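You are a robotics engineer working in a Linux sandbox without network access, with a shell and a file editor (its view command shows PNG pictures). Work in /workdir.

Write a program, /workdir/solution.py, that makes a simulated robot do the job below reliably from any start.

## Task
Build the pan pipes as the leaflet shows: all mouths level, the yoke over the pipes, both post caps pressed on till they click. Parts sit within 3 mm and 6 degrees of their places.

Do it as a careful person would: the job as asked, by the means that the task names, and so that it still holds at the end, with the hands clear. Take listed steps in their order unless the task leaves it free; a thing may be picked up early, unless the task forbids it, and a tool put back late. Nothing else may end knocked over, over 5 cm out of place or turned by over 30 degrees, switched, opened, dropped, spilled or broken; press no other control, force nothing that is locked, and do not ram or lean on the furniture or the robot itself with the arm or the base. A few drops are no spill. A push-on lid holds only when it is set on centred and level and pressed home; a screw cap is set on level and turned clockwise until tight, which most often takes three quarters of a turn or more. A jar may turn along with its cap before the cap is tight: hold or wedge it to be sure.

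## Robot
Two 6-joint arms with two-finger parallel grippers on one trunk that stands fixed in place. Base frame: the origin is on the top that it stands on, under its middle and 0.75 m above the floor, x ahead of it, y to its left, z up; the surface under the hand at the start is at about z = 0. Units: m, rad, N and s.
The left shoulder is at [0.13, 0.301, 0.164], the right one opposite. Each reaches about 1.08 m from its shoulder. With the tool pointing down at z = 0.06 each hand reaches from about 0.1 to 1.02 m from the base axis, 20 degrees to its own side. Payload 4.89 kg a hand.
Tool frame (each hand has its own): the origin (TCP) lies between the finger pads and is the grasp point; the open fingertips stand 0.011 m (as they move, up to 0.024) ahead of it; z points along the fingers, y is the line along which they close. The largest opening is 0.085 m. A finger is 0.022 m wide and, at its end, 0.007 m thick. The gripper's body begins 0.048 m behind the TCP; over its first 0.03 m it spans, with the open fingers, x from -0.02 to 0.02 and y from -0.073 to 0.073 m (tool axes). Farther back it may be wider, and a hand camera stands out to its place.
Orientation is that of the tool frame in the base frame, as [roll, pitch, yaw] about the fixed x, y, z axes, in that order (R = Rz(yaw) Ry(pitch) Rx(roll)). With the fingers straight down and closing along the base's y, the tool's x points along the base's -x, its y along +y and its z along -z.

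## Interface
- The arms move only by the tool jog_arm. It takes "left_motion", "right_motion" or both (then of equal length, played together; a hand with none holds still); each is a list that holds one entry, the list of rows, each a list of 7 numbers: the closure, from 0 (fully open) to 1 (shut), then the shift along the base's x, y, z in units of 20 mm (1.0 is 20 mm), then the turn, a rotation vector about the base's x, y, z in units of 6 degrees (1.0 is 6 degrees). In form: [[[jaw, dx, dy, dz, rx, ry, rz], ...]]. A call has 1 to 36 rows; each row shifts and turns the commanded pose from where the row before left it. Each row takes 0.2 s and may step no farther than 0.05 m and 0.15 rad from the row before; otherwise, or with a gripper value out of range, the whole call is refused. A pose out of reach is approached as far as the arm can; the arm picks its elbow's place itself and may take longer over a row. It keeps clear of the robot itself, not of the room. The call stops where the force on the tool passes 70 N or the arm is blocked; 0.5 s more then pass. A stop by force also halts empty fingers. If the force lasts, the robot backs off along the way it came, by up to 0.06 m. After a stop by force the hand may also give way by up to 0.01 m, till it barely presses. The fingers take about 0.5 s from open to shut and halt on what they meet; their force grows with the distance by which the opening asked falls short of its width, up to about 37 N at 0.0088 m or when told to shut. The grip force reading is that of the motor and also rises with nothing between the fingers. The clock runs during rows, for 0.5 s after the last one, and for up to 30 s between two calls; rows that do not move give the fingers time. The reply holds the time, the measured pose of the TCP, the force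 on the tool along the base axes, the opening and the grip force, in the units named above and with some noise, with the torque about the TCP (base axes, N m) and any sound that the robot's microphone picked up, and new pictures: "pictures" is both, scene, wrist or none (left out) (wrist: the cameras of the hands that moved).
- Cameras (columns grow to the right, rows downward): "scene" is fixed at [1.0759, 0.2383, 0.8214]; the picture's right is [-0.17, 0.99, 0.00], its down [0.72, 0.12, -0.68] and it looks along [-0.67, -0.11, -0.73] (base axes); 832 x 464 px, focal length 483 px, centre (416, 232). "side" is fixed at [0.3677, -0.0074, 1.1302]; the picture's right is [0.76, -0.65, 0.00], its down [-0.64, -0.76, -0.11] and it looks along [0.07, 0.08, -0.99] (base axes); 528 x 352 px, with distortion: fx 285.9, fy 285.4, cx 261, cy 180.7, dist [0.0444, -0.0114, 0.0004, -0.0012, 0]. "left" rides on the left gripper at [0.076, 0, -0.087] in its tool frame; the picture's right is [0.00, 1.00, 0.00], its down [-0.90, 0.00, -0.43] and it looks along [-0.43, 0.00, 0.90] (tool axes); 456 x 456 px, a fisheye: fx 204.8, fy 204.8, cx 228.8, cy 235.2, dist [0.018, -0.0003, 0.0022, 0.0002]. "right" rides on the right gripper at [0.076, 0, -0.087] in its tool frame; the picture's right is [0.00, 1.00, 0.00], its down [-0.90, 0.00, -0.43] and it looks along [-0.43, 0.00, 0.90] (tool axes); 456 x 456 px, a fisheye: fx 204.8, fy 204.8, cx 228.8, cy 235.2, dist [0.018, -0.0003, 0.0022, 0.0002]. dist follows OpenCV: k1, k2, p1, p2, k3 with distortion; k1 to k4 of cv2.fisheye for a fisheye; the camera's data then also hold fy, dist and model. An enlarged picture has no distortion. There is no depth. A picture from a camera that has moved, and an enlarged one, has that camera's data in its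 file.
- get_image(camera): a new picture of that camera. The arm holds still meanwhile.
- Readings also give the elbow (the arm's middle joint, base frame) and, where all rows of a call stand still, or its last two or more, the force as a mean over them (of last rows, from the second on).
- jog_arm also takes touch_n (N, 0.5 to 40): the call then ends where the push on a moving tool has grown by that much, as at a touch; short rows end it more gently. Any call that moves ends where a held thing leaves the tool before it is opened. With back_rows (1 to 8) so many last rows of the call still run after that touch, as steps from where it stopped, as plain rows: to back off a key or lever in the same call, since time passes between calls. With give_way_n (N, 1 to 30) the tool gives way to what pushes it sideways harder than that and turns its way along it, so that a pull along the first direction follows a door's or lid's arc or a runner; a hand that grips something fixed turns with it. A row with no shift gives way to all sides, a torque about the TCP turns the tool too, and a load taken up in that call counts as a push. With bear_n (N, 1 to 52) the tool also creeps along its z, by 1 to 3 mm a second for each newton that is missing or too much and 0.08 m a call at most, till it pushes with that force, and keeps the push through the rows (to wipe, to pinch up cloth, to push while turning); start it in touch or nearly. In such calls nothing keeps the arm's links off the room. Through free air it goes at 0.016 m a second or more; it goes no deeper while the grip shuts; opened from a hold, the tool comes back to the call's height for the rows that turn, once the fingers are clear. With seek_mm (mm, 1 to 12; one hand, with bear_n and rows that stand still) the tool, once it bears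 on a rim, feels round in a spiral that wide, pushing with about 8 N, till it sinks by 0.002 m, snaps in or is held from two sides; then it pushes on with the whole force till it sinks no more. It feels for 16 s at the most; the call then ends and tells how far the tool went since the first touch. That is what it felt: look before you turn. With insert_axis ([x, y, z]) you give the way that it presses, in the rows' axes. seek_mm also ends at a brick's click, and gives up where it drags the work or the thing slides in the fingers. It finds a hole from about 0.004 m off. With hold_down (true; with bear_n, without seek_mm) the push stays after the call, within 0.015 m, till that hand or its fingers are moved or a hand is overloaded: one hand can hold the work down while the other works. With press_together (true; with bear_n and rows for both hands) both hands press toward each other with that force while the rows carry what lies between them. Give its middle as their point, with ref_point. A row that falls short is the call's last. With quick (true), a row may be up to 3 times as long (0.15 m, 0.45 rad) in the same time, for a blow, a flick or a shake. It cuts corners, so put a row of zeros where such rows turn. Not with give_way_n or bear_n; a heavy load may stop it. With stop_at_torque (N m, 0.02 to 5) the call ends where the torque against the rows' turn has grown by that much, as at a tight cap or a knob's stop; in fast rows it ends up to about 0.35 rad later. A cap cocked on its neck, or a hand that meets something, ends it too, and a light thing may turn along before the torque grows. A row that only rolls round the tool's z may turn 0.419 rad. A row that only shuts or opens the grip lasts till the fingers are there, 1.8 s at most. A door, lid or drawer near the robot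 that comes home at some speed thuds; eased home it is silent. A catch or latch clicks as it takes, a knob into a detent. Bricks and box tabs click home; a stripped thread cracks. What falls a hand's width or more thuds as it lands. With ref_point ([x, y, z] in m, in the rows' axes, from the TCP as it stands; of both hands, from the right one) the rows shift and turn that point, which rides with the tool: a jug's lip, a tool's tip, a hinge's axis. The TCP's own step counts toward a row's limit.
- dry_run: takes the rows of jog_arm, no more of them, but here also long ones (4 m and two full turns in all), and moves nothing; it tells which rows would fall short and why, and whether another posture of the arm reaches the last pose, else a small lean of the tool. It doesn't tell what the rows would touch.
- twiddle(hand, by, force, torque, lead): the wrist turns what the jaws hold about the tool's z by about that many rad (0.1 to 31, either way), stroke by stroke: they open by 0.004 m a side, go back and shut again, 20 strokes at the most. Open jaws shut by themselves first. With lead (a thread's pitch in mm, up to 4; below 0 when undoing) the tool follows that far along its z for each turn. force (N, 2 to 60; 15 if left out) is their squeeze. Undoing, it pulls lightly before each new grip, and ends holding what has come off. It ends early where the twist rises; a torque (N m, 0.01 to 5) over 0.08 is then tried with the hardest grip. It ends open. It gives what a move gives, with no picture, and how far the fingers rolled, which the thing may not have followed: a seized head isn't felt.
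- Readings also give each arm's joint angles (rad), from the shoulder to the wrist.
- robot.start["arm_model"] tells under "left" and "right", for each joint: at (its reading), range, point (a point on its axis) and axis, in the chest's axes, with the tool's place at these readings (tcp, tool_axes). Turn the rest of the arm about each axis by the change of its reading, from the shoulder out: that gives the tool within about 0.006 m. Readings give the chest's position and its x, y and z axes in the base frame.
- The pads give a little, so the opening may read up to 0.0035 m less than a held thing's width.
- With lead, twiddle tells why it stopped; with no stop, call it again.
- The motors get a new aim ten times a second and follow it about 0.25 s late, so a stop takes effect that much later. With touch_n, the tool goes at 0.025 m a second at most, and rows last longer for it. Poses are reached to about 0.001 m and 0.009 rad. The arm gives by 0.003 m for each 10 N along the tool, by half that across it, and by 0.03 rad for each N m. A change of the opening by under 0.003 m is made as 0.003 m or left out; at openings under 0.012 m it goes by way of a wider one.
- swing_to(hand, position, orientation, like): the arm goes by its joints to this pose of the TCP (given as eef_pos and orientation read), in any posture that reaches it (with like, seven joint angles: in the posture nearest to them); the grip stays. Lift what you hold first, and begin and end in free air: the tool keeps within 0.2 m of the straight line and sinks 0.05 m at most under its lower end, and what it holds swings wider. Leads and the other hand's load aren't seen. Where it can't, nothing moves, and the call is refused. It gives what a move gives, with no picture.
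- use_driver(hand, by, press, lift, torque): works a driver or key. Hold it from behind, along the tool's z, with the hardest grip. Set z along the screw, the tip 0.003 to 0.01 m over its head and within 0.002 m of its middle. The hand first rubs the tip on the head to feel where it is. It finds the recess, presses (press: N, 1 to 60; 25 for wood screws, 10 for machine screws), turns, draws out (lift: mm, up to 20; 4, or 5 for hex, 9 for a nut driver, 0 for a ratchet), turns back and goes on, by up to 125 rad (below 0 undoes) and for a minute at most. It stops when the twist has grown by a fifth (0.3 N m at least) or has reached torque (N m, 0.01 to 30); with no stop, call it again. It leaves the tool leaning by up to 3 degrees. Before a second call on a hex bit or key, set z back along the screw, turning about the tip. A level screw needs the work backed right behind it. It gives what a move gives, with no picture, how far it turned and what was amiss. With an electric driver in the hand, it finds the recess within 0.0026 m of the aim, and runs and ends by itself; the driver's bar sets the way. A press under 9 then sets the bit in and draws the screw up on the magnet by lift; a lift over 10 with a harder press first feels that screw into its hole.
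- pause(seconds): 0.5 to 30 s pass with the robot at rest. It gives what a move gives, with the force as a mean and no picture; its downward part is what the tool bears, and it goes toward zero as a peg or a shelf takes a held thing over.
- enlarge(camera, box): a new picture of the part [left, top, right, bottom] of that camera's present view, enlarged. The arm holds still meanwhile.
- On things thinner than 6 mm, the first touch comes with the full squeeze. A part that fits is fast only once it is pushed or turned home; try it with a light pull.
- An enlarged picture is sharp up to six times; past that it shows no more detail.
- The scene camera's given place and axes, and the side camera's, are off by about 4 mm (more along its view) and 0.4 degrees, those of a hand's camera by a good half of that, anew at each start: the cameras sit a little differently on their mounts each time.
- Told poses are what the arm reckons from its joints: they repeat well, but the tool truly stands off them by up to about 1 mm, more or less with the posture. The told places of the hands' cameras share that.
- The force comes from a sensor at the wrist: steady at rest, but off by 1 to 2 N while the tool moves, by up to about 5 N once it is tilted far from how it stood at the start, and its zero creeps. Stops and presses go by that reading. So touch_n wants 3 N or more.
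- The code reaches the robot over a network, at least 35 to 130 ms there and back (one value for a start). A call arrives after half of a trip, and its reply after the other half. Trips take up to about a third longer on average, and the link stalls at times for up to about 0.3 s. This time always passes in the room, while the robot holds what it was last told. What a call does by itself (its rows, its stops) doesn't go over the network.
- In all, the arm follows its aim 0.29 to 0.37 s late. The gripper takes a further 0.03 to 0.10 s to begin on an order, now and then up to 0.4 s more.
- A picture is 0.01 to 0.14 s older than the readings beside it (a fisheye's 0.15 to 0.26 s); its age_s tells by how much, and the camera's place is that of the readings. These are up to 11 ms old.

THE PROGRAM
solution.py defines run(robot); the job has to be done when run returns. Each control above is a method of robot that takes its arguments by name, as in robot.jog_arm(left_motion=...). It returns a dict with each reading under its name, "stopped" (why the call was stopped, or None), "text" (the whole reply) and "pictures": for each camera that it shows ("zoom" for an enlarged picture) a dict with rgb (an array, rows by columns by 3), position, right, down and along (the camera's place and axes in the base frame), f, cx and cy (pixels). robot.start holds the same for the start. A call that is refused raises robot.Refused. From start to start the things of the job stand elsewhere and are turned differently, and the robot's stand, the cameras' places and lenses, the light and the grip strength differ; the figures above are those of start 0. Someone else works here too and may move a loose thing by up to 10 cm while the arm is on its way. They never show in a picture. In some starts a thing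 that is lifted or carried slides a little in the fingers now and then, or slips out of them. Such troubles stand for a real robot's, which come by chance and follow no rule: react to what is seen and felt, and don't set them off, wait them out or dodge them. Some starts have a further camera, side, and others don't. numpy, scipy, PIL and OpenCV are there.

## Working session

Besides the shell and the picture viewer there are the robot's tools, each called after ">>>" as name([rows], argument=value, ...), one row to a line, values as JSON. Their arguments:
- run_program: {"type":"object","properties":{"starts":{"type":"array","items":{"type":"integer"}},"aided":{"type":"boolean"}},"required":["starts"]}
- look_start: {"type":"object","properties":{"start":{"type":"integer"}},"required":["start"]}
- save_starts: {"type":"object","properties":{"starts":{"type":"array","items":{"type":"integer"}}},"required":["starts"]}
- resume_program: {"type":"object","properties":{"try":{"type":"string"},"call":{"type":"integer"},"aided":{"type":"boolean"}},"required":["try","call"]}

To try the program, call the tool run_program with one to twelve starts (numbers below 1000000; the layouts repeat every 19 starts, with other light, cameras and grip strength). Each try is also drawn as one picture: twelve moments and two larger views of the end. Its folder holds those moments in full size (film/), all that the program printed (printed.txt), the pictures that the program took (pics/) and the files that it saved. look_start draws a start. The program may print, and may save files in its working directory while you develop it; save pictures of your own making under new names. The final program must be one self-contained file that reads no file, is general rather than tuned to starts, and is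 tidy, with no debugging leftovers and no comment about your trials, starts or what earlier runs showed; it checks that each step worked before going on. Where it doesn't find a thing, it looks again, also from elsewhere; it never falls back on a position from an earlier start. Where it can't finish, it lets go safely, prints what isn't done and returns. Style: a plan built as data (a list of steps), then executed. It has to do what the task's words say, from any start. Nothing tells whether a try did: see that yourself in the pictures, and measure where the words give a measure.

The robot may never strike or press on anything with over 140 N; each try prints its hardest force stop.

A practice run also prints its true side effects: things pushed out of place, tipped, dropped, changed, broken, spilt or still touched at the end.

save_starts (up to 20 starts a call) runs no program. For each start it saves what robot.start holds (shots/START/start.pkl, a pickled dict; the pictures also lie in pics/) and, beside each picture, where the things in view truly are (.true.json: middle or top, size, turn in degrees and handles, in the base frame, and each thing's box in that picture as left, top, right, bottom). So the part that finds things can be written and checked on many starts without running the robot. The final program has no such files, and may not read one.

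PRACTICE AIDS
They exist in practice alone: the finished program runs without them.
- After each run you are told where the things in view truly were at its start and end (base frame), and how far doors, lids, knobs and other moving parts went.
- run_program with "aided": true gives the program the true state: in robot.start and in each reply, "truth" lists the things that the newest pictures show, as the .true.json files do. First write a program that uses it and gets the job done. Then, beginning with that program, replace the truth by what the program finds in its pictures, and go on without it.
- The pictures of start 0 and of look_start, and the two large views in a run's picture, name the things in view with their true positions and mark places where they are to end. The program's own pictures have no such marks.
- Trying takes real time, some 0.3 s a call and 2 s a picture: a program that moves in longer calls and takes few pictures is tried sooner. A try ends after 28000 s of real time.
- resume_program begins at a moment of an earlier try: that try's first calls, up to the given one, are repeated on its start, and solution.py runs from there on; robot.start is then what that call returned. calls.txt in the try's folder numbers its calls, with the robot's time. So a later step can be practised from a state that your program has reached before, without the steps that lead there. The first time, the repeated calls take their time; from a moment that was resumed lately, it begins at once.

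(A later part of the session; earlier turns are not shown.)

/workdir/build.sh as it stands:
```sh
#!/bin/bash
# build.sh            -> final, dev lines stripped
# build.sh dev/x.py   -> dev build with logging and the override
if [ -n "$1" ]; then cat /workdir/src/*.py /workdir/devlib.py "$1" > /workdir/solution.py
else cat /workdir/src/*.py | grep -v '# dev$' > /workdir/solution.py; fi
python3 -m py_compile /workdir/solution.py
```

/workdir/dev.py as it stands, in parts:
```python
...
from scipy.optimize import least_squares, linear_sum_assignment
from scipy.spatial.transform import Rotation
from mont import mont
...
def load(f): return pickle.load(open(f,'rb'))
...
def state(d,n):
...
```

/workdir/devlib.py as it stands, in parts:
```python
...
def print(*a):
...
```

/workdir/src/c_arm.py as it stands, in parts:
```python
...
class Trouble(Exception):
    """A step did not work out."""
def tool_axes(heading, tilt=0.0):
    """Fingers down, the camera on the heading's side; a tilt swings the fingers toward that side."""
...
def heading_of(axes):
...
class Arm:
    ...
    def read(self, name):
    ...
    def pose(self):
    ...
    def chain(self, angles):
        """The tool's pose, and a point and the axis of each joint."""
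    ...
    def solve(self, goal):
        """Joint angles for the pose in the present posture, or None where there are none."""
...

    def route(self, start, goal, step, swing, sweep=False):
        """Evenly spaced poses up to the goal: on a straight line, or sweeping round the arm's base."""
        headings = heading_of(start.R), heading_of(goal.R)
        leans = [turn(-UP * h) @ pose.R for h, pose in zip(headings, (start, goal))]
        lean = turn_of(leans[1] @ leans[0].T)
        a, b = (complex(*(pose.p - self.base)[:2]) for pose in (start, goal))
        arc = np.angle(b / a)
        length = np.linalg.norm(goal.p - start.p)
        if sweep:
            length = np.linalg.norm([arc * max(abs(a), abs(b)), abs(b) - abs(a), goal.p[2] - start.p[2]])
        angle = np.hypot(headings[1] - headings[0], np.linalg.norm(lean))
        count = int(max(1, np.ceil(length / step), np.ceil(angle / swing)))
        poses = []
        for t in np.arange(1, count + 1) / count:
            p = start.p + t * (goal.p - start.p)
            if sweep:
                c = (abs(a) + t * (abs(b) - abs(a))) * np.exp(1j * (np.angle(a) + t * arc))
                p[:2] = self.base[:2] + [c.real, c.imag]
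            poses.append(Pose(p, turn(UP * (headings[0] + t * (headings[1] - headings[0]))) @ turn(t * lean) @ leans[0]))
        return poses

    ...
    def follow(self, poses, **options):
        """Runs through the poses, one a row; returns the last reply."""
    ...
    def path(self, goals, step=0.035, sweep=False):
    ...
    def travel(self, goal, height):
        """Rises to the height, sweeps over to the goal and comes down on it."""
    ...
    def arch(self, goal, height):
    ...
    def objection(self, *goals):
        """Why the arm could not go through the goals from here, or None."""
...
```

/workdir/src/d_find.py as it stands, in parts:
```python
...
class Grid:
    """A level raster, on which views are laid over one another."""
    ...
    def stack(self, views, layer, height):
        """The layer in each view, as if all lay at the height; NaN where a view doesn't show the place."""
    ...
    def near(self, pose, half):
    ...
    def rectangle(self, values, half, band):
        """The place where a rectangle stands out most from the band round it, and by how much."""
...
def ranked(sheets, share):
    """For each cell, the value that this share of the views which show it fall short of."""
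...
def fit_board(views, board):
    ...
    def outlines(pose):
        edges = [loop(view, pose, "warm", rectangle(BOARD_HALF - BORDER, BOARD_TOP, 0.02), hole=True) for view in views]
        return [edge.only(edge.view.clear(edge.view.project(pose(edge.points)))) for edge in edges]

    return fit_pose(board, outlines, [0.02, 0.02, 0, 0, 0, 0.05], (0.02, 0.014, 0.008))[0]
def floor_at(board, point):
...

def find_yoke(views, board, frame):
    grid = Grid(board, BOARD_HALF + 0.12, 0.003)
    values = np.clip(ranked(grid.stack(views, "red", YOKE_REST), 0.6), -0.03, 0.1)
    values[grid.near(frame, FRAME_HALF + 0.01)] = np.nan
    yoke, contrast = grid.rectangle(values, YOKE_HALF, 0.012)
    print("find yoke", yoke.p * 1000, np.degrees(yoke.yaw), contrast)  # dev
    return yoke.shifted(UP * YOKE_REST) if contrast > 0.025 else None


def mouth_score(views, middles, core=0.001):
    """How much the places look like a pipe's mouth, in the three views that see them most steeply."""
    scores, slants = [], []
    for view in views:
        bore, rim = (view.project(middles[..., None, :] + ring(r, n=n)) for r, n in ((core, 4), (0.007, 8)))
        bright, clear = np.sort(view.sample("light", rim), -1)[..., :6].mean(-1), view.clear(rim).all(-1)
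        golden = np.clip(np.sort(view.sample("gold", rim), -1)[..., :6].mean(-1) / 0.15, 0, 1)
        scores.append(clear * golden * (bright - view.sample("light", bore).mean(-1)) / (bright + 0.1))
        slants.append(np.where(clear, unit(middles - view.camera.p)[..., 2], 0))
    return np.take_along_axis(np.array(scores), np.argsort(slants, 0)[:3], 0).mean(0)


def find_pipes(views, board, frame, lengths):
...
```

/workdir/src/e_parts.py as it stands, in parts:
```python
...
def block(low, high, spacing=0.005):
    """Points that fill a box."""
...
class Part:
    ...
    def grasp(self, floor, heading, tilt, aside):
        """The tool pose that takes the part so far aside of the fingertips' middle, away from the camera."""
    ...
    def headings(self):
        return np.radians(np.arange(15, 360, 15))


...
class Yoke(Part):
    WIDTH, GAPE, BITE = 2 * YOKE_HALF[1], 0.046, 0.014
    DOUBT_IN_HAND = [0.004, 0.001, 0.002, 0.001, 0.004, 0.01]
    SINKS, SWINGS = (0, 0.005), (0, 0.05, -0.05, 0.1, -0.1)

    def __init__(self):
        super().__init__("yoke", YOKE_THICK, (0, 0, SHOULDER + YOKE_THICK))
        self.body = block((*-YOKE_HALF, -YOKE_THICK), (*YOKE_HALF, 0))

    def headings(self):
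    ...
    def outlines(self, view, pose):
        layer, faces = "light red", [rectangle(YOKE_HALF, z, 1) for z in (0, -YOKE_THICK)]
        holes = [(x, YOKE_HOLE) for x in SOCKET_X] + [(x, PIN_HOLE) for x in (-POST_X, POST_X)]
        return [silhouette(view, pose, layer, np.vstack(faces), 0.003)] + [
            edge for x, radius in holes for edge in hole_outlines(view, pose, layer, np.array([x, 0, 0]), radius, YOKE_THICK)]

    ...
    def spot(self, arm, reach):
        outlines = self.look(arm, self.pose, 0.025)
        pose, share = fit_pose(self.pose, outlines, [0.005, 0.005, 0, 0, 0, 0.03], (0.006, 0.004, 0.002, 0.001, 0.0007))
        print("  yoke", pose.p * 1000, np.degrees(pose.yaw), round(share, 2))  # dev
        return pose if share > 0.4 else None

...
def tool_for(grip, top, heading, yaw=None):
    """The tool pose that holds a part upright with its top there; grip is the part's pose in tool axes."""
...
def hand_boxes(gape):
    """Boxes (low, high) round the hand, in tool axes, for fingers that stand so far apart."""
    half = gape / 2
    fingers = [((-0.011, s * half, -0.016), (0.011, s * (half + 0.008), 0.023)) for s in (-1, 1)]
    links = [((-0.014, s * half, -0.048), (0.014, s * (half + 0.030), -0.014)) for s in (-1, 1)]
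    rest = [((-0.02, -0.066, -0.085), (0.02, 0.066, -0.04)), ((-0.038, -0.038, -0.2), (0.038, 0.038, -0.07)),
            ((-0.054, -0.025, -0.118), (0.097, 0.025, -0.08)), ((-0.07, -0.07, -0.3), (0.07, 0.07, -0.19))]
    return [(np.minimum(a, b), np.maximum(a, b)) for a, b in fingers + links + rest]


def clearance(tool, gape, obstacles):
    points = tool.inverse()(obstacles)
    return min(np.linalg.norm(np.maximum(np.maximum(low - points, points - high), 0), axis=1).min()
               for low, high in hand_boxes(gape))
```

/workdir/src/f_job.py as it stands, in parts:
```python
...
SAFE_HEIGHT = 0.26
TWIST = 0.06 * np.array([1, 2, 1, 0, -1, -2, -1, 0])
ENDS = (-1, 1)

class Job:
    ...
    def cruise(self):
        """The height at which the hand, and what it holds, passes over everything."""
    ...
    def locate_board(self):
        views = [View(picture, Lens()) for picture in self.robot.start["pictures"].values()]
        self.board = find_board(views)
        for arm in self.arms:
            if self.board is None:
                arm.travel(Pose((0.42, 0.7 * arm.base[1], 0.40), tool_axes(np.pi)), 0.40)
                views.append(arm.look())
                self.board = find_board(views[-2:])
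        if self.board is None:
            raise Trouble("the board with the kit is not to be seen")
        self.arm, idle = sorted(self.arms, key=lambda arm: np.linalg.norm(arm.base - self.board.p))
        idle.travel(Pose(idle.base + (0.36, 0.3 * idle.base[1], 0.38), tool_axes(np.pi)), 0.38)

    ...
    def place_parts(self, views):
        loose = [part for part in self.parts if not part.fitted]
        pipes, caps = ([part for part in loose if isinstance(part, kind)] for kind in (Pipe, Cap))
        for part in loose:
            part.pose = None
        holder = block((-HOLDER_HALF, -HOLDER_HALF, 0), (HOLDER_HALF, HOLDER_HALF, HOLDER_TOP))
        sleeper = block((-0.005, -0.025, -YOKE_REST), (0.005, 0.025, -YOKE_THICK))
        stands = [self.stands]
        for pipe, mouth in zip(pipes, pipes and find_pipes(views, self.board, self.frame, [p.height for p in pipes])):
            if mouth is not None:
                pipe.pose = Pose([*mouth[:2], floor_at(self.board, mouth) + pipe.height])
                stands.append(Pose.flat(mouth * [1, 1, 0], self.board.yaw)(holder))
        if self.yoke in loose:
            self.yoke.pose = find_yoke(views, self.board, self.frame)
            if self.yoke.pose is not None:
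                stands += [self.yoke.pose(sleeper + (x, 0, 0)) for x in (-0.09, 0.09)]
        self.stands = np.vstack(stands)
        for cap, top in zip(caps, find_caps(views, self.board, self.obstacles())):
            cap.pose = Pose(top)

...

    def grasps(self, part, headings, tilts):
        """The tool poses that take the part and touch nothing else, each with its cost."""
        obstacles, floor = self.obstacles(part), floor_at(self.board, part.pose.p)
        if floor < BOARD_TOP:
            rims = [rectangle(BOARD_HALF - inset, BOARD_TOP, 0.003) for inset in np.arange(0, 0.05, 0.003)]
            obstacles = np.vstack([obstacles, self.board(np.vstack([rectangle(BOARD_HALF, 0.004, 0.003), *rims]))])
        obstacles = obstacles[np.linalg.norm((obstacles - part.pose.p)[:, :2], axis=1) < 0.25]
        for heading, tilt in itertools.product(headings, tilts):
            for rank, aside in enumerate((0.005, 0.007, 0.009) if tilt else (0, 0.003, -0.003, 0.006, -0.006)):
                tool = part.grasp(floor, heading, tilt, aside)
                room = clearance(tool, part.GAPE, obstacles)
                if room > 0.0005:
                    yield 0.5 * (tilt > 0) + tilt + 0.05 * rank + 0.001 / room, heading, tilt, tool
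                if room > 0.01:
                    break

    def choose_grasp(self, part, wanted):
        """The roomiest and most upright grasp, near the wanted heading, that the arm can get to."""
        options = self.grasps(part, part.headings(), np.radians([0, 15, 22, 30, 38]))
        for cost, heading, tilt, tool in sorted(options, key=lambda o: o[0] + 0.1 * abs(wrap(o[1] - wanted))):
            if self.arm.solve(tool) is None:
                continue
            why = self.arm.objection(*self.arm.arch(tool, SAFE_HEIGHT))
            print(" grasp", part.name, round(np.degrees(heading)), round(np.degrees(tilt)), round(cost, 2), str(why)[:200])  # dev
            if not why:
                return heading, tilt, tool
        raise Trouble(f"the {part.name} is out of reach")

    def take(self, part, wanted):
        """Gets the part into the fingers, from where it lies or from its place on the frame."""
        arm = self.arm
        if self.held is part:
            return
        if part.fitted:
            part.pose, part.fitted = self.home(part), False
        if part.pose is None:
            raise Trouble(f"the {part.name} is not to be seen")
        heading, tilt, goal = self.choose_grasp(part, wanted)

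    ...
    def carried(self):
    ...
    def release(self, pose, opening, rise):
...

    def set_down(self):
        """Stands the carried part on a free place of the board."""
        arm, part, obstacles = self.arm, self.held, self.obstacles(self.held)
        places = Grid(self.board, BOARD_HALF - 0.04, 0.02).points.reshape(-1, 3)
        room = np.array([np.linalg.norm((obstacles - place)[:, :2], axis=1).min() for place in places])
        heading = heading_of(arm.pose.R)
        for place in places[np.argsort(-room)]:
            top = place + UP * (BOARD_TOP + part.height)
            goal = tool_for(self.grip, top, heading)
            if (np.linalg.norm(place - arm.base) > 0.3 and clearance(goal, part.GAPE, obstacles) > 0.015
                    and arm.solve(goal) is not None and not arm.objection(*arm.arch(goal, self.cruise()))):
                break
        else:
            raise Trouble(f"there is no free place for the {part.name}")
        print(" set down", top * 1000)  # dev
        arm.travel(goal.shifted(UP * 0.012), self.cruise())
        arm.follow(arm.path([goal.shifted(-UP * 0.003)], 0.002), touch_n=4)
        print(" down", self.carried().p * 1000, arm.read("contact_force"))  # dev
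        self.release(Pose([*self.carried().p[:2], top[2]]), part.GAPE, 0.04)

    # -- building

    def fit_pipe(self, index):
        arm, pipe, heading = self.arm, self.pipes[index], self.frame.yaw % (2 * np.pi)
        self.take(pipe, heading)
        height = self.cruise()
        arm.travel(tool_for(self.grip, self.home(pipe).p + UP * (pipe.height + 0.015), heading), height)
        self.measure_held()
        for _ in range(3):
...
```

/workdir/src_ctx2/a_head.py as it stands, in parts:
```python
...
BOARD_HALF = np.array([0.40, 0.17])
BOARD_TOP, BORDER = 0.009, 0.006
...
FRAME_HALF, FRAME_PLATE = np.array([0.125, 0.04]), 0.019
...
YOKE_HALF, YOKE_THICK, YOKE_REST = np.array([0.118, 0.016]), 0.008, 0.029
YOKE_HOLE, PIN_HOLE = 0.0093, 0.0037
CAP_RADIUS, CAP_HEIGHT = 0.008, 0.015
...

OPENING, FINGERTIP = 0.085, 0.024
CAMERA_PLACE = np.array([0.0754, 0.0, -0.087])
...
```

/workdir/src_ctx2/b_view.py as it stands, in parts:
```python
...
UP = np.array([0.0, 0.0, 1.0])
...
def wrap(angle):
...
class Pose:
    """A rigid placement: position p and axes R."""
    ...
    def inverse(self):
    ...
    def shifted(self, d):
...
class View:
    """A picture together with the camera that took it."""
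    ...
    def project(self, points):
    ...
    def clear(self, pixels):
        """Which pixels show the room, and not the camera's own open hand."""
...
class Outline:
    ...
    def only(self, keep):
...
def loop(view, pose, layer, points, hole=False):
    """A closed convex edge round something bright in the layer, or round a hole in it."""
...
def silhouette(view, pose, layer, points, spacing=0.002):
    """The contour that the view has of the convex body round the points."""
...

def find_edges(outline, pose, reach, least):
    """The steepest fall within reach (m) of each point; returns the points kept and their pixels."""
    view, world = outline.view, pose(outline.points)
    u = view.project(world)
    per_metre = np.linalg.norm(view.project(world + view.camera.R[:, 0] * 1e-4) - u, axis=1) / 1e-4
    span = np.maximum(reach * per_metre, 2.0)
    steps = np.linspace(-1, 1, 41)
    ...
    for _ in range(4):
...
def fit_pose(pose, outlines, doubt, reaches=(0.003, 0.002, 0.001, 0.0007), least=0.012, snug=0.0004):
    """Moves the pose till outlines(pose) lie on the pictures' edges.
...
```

View /workdir/v/t.png

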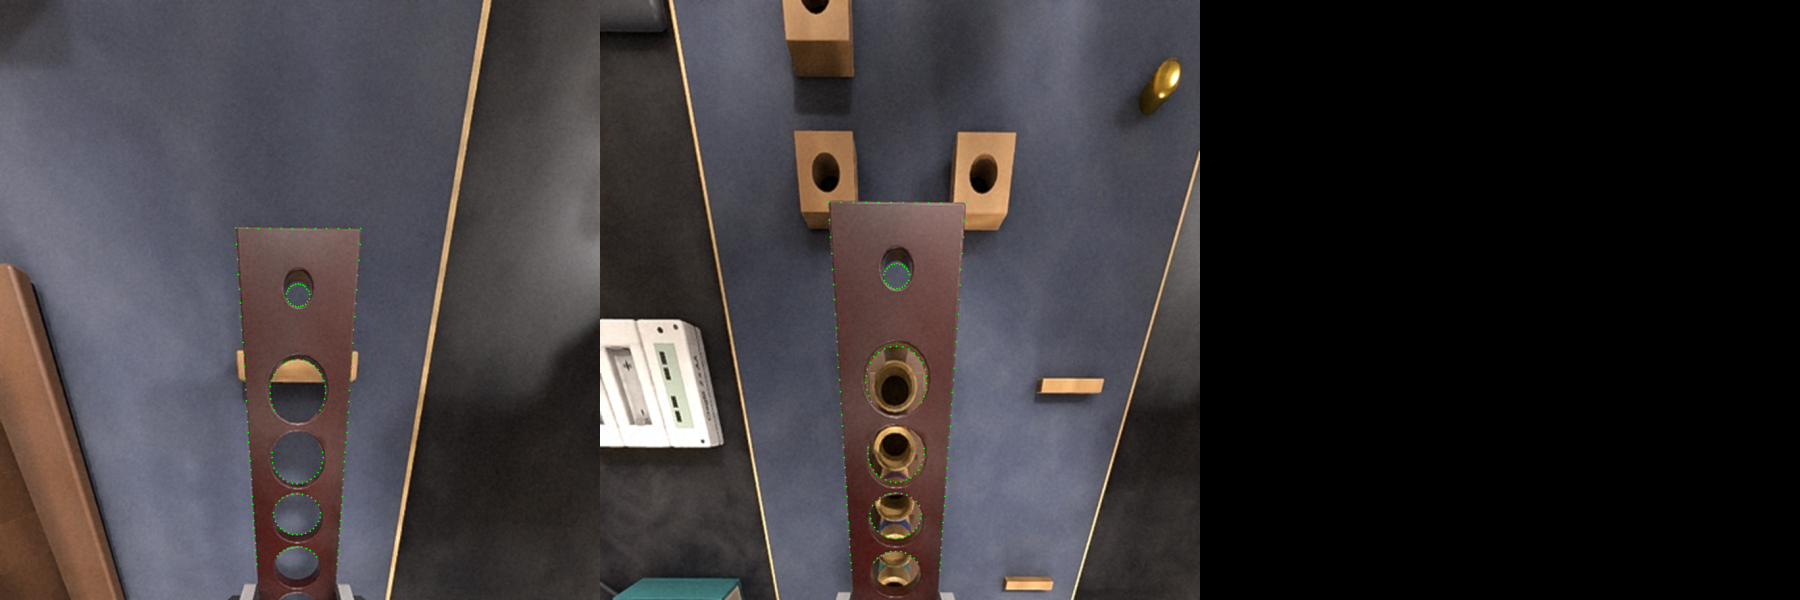

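```bash
cd /workdir && cat > ed.py <<'EOF'
def sub(path, a, b):
    s=open('/workdir/src/'+path).read()
    assert s.count(a)==1, (path,s.count(a),a)
    open('/workdir/src/'+path,'w').write(s.replace(a,b))
def between(path, a, b, new):
    s=open('/workdir/src/'+path).read()
    i=s.index(a); j=s.index(b,i) if b else len(s)
    open('/workdir/src/'+path,'w').write(s[:i]+new+s[j:])
EOF
python3 - <<'EOF'
from ed import *
sub('a_head.py','from scipy.spatial.transform import Rotation','from scipy.spatial import cKDTree\nfrom scipy.spatial.transform import Rotation')
sub('c_arm.py','''    def route(self, start, goal''','''    def links(self, angles):
        """Points along the middle of the forearm and the wrist."""
        joints = self.chain(angles)[1][2:]
        return np.vstack([np.linspace(a, b, 12) for a, b in zip(joints, joints[1:])])

    def route(self, start, goal''')
sub('e_parts.py','''((-0.054, -0.025, -0.118), (0.097, 0.025, -0.08)), ((-0.07, -0.07, -0.3), (0.07, 0.07, -0.19))]''','''((-0.054, -0.025, -0.118), (0.097, 0.025, -0.08))]''')
sub('e_parts.py','((-0.038, -0.038, -0.2), (0.038, 0.038, -0.07))','((-0.04, -0.04, -0.24), (0.04, 0.04, -0.07))')
sub('e_parts.py','return np.radians(np.arange(15, 360, 15))','return np.radians(np.arange(15, 350, 7.5))')
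sub('e_parts.py','2 * YOKE_HALF[1], 0.046, 0.014','2 * YOKE_HALF[1], 0.046, 0.018')
sub('e_parts.py','''        pose, share = fit_pose(self.pose, outlines, [0.005, 0.005, 0, 0, 0, 0.03], (0.006, 0.004, 0.002, 0.001, 0.0007))
        print("  yoke", pose.p * 1000, np.degrees(pose.yaw), round(share, 2))  # dev
''','''        pose, share = fit_pose(self.pose, outlines, [0.005, 0.005, 0.003, 0, 0.01, 0.03], (0.006, 0.004, 0.002, 0.001, 0.0007))
        print("  yoke", pose.p * 1000, np.degrees(pose.yaw), np.degrees(pose.lean), round(share, 2))  # dev
''')
between('d_find.py','def find_yoke','def mouth_score','''def find_yoke(views, board, frame):
    """The yoke's rough pose, on its sleepers or flat on the board."""
    grid, found = Grid(board, BOARD_HALF + 0.12, 0.003), []
    for height in (YOKE_REST, BOARD_TOP + YOKE_THICK):
        values = np.clip(ranked(grid.stack(views, "red", height), 0.6), -0.03, 0.1)
        values[grid.near(frame, FRAME_HALF + 0.01)] = np.nan
        rough, contrast = grid.rectangle(values, YOKE_HALF, 0.012)
        print("find yoke", rough.p * 1000, np.degrees(rough.yaw), contrast)  # dev

        def outlines(pose):
            edges = [silhouette(view, pose, "red", YOKE_CORNERS, 0.004) for view in views]
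            return [edge.only(edge.view.clear(edge.view.project(pose(edge.points)))) for edge in edges]

        if contrast > 0.025:
            found.append(fit_pose(rough.shifted(UP * height), outlines, [0.005, 0.005, 0.005, 0, 0.02, 0.03],
                                  (0.008, 0.005, 0.003), least=0.008, snug=0.001))
            print("    fit", found[-1][0].p * 1000, np.degrees(found[-1][0].yaw), np.degrees(found[-1][0].lean), found[-1][1])  # dev
    return max(found, key=lambda fit: fit[1])[0] if found else None


''')
sub('a_head.py','YOKE_HOLE, PIN_HOLE','YOKE_CORNERS = np.array(list(itertools.product(*zip(-YOKE_HALF, YOKE_HALF), (-YOKE_THICK, 0))))\nYOKE_HOLE, PIN_HOLE')
sub('e_parts.py','''        layer, faces = "light red", [rectangle(YOKE_HALF, z, 1) for z in (0, -YOKE_THICK)]
''','''        layer = "light red"
''')
sub('e_parts.py','np.vstack(faces), 0.003)','YOKE_CORNERS, 0.003)')

sub('f_job.py','''                arm.travel(Pose((0.42, 0.7 * arm.base[1], 0.40), tool_axes(np.pi)), 0.40)''','''                arm.travel(Pose((0.42, 0.7 * arm.base[1], 0.37), tool_axes(np.pi)), 0.37)''')
sub('f_job.py','''        idle.travel(Pose(idle.base + (0.36, 0.3 * idle.base[1], 0.38), tool_axes(np.pi)), 0.38)''','''        idle.travel(Pose(idle.base + (0.2, 0.5 * np.sign(idle.base[1]), 0.33), tool_axes(np.pi)), 0.33)''')
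sub('f_job.py','''sleeper = block((-0.005, -0.025, -YOKE_REST), (0.005, 0.025, -YOKE_THICK))''','''sleeper = block((-0.006, -0.02, -YOKE_REST), (0.006, 0.02, -YOKE_THICK))''')
sub('f_job.py','for x in (-0.09, 0.09)]','for x in (-0.08, 0.08)]')
between('f_job.py','    def grasps(self','    def take(self','''    def grasps(self, part, headings, tilts):
        """The tool poses that take the part and touch nothing else, each with its cost."""
        obstacles, floor = self.obstacles(part), floor_at(self.board, part.pose.p)
        floors = [floor]
        if floor < BOARD_TOP:
            # Beside the board, the fingers either keep clear of its edge or stay just above it.
            rims = [rectangle(BOARD_HALF - inset, BOARD_TOP, 0.003) for inset in np.arange(0, 0.05, 0.003)]
            obstacles = np.vstack([obstacles, self.board(np.vstack([rectangle(BOARD_HALF, 0.004, 0.003), *rims]))])
            floors.append(BOARD_TOP - 0.001)
        obstacles = obstacles[np.linalg.norm((obstacles - part.pose.p)[:, :2], axis=1) < 0.25]
        for level, heading, tilt in itertools.product(floors, headings, tilts):
            asides = (0, 0.003, -0.003, 0.006, -0.006) if not tilt else (0.005, 0.007, 0.009) if level == floor else (0.009,)
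            for rank, aside in enumerate(asides):
                tool = part.grasp(level, heading, tilt, aside)
                room = clearance(tool, part.GAPE, obstacles if level == floor else obstacles[obstacles[:, 2] > BOARD_TOP + 0.001])
                if room > 0.0005:
                    yield 2 * (level > floor) + 0.5 * (tilt > 0) + tilt + 0.05 * rank + 0.001 / room, heading, tilt, tool
                if room > 0.01:
                    break

    def attainable(self, tool, obstacles, height):
        """Whether the arm gets to the pose by way of the height, its wrist clear of the obstacles."""
        angles = self.arm.solve(tool)
        return (angles is not None and obstacles.query(self.arm.links(angles))[0].min() > WRIST_RADIUS
                and not self.arm.objection(*self.arm.arch(tool, height)))

    def choose_grasp(self, part, wanted):
        """The roomiest and most upright grasp, near the wanted heading, that the arm can get to."""
        obstacles = cKDTree(self.obstacles(part))
        for tilts in ([0], np.radians([15, 22, 30, 38, 45])):
            options = self.grasps(part, part.headings(), tilts)
            for cost, heading, tilt, tool in sorted(options, key=lambda o: o[0] + 0.1 * abs(wrap(o[1] - wanted))):
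                if self.attainable(tool, obstacles, SAFE_HEIGHT):
                    print(" grasp", part.name, round(np.degrees(heading)), round(np.degrees(tilt)), round(cost, 2), None)  # dev
                    return heading, tilt, tool
        raise Trouble(f"the {part.name} is out of reach")

''')
sub('a_head.py','OPENING, FINGERTIP = 0.085, 0.024','OPENING, FINGERTIP, WRIST_RADIUS = 0.085, 0.024, 0.07')
between('f_job.py','    def set_down(self','    # -- building','''    def set_down(self):
        """Stands the carried part on the nearest roomy place of the board, carrying it as low as may be."""
        arm, part, points = self.arm, self.held, self.obstacles(self.held)
        obstacles, heading = cKDTree(points), heading_of(arm.pose.R)
        places = Grid(self.board, BOARD_HALF - 0.03, 0.02).points.reshape(-1, 3)
        places = places[np.linalg.norm(places - arm.base, axis=1) > 0.29]
        cramp = np.maximum(0.05 - cKDTree(points[:, :2]).query(places[:, :2])[0], 0)
        for place in places[np.argsort(np.linalg.norm(places - arm.pose.p, axis=1) + 20 * cramp)]:
            top = place + UP * (BOARD_TOP + part.height)
            goal = tool_for(self.grip, top, heading)
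            if clearance(goal, part.GAPE, points) > 0.01 and self.attainable(goal, obstacles, self.cruise()):
                break
        else:
            raise Trouble(f"there is no free place for the {part.name}")
        for height in (*np.arange(goal.p[2] + 0.02, self.cruise(), 0.03), self.cruise()):
            way = arm.arch(goal, height)
            poses = arm.route(*way[:2], 0.015, 0.1, sweep=True)
            if not arm.objection(*way) and all(
                    clearance(pose, part.WIDTH, points) > 0.008
                    and obstacles.query((pose * self.grip)(part.body))[0].min() > 0.008 for pose in poses):
                break
        print(" set down", top * 1000, height)  # dev
        arm.travel(goal.shifted(UP * 0.012), height)
        arm.follow(arm.path([goal.shifted(-UP * 0.003)], 0.002), touch_n=4)
        print(" down", self.carried().p * 1000, arm.read("contact_force"))  # dev
        self.release(Pose([*self.carried().p[:2], top[2]]), part.GAPE, 0.04)

''')
EOF
sed -i 's/^from scipy.spatial.transform import Rotation/from scipy.spatial import cKDTree\nfrom scipy.spatial.transform import Rotation/' dev.py
cat > /tmp/t.py <<'EOF'
exec(open('/workdir/dev.py').read())
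import time
for d in ('017_start20','017_start21','017_start22','017_start23'):
    job=state(d,2); views=[View(p,job.arm.lens) for p in load(f'runs/{d}/survey1.pkl')]
    t=time.time(); find_yoke(views,job.board,job.frame); print(time.time()-t)
job=state('017_start20',12); job.arm.objection=lambda *a:None
t=time.time(); job.choose_grasp(job.caps[-1],np.pi/2); print(time.time()-t)
EOF
python3 /tmp/t.py
```

```text
find yoke [218.16 310.43   0.  ] -89.90815763390658 0.08442864
    fit [215.78 310.51  28.17] -89.88670265895199 0.6876638951223775 0.6030444964871194
find yoke [212.16 310.42   0.  ] -89.90815763390658 0.085276075
    fit [215.7  310.6   27.97] -89.81988010267183 0.7625401161716934 0.6035087719298246
1.767946720123291
find yoke [217.65 261.59   0.  ] -89.99621024215688 0.08446401
    fit [216.01 260.62  28.55] -89.75101014478028 0.8074861943715544 0.6083231334149327
find yoke [211.65 258.59   0.  ] -89.99621024215688 0.083185196
    fit [216.01 260.67  28.5 ] -89.75953456830723 0.7948940576783284 0.605875152998776
1.798666000366211
find yoke [216.7  110.11   0.  ] -90.09391960277786 0.08552926
    fit [214.94 109.49  28.98] -89.74964679111903 1.0386043374529608 0.5449374288964732
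find yoke [210.7  110.12   0.  ] -90.09391960277786 0.08516447
    fit [214.89 109.51  28.87] -89.75795905022822 0.9994030874946195 0.5449374288964732
1.7373182773590088
find yoke [217.94 109.98   0.  ] -89.91223226207232 0.0847702
    fit [215.66 109.72  28.91] -89.83237873936127 0.6504238494853769 0.6682242990654206
find yoke [211.94 109.97   0.  ] -89.91223226207232 0.08503034
    fit [215.65 109.73  28.9 ] -89.83527767240265 0.6500807310454694 0.6658878504672897
1.7726256847381592
 grasp post cap 75 45 1.44 None
4.042439699172974
```

```bash
cd /workdir && python3 - <<'EOF'
from ed import *
between('d_find.py','def find_yoke','def mouth_score','''def find_yoke(views, board, frame):
    """The yoke's rough pose, on its sleepers or flat on the board."""
    grid, height = Grid(board, BOARD_HALF + 0.12, 0.003), YOKE_REST - 0.005
    values = np.clip(ranked(grid.stack(views, "red", height), 0.6), -0.03, 0.1)
    values[grid.near(frame, FRAME_HALF + 0.01)] = np.nan
    rough, contrast = grid.rectangle(values, YOKE_HALF, 0.012)

    def outlines(pose):
        return [in_clear(silhouette(view, pose, "red", YOKE_CORNERS, 0.004), pose) for view in views]

    yoke, share = fit_pose(rough.shifted(UP * height), outlines, [0.005, 0.005, 0.005, 0, 0.002, 0.03],
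                           (0.008, 0.005, 0.003), least=0.008, snug=0.001)
    print("find yoke", yoke.p * 1000, np.degrees(yoke.yaw), np.degrees(yoke.lean), contrast, share)  # dev
    return yoke if contrast > 0.025 else None


''')
sub('d_find.py','''        edges = [loop(view, pose, "warm", rectangle(BOARD_HALF - BORDER, BOARD_TOP, 0.02), hole=True) for view in views]
        return [edge.only(edge.view.clear(edge.view.project(pose(edge.points)))) for edge in edges]
''','''        edge = rectangle(BOARD_HALF - BORDER, BOARD_TOP, 0.02)
        return [in_clear(loop(view, pose, "warm", edge, hole=True), pose) for view in views]
''')
sub('b_view.py','''def find_edges(''','''def in_clear(outline, pose):
    """The part of the outline that the camera's own hand doesn't hide."""
    return outline.only(outline.view.clear(outline.view.project(pose(outline.points))))


def find_edges(''')
between('e_parts.py','def clearance(',None,'''def clearance(tool, gape, obstacles):
    """How near the hand comes to the obstacles' points, up to 0.03 m."""
    points = tool.inverse()(obstacles)
    points = points[(abs(points - (0.02, 0, -0.11)) < (0.11, 0.1, 0.17)).all(1)]
    return min(np.linalg.norm(np.maximum(np.maximum(low - points, points - high), 0), axis=1).min(initial=0.03)
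               for low, high in hand_boxes(gape))


''')
between('f_job.py','''        obstacles = cKDTree(self.obstacles(part))
        for tilts''','''        raise Trouble(f"the {part.name} is out of reach")''','''        obstacles, options = cKDTree(self.obstacles(part)), self.grasps(part, part.headings(), TILTS)
        for cost, heading, tilt, tool in sorted(options, key=lambda o: o[0] + 0.1 * abs(wrap(o[1] - wanted))):
            if self.attainable(tool, obstacles, SAFE_HEIGHT):
                print(" grasp", part.name, round(np.degrees(heading)), round(np.degrees(tilt)), round(cost, 2), None)  # dev
                return heading, tilt, tool
''')
sub('f_job.py','ENDS = (-1, 1)','TILTS = np.radians([0, 15, 22, 30, 38, 45])\nENDS = (-1, 1)')
EOF
cat >> /tmp/t.py <<'EOF'
job=state('017_start20',2); job.arm.objection=lambda *a:None
for p in job.pipes[:3]+[job.yoke]:
    t=time.time(); job.choose_grasp(p,1.5*np.pi); print(time.time()-t)
EOF
python3 /tmp/t.py; ./build.sh dev/t2.py
```

```text
find yoke [215.92 310.33  28.51] -89.98128771257049 0.4437457313937655 0.08402019 0.6042154566744731
0.9099812507629395
find yoke [215.99 260.66  28.49] -89.80877928430158 0.6681369710278382 0.08253829 0.605875152998776
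0.9102587699890137
find yoke [214.87 109.53  28.8 ] -89.82800777263417 0.8240349009442312 0.0850418 0.5506257110352674
0.8861222267150879
find yoke [215.64 109.72  28.86] -89.87246607946707 0.5377965845852256 0.083293796 0.6654970760233918
0.889575719833374
 grasp post cap 75 45 1.44 None
2.6897499561309814
 grasp do pipe 270 0 0.03 None
0.14179587364196777
 grasp re pipe 270 0 0.03 None
0.16263937950134277
 grasp mi pipe 270 0 0.03 None
0.14619994163513184
 grasp yoke 90 22 0.92 None
0.04700350761413574
```

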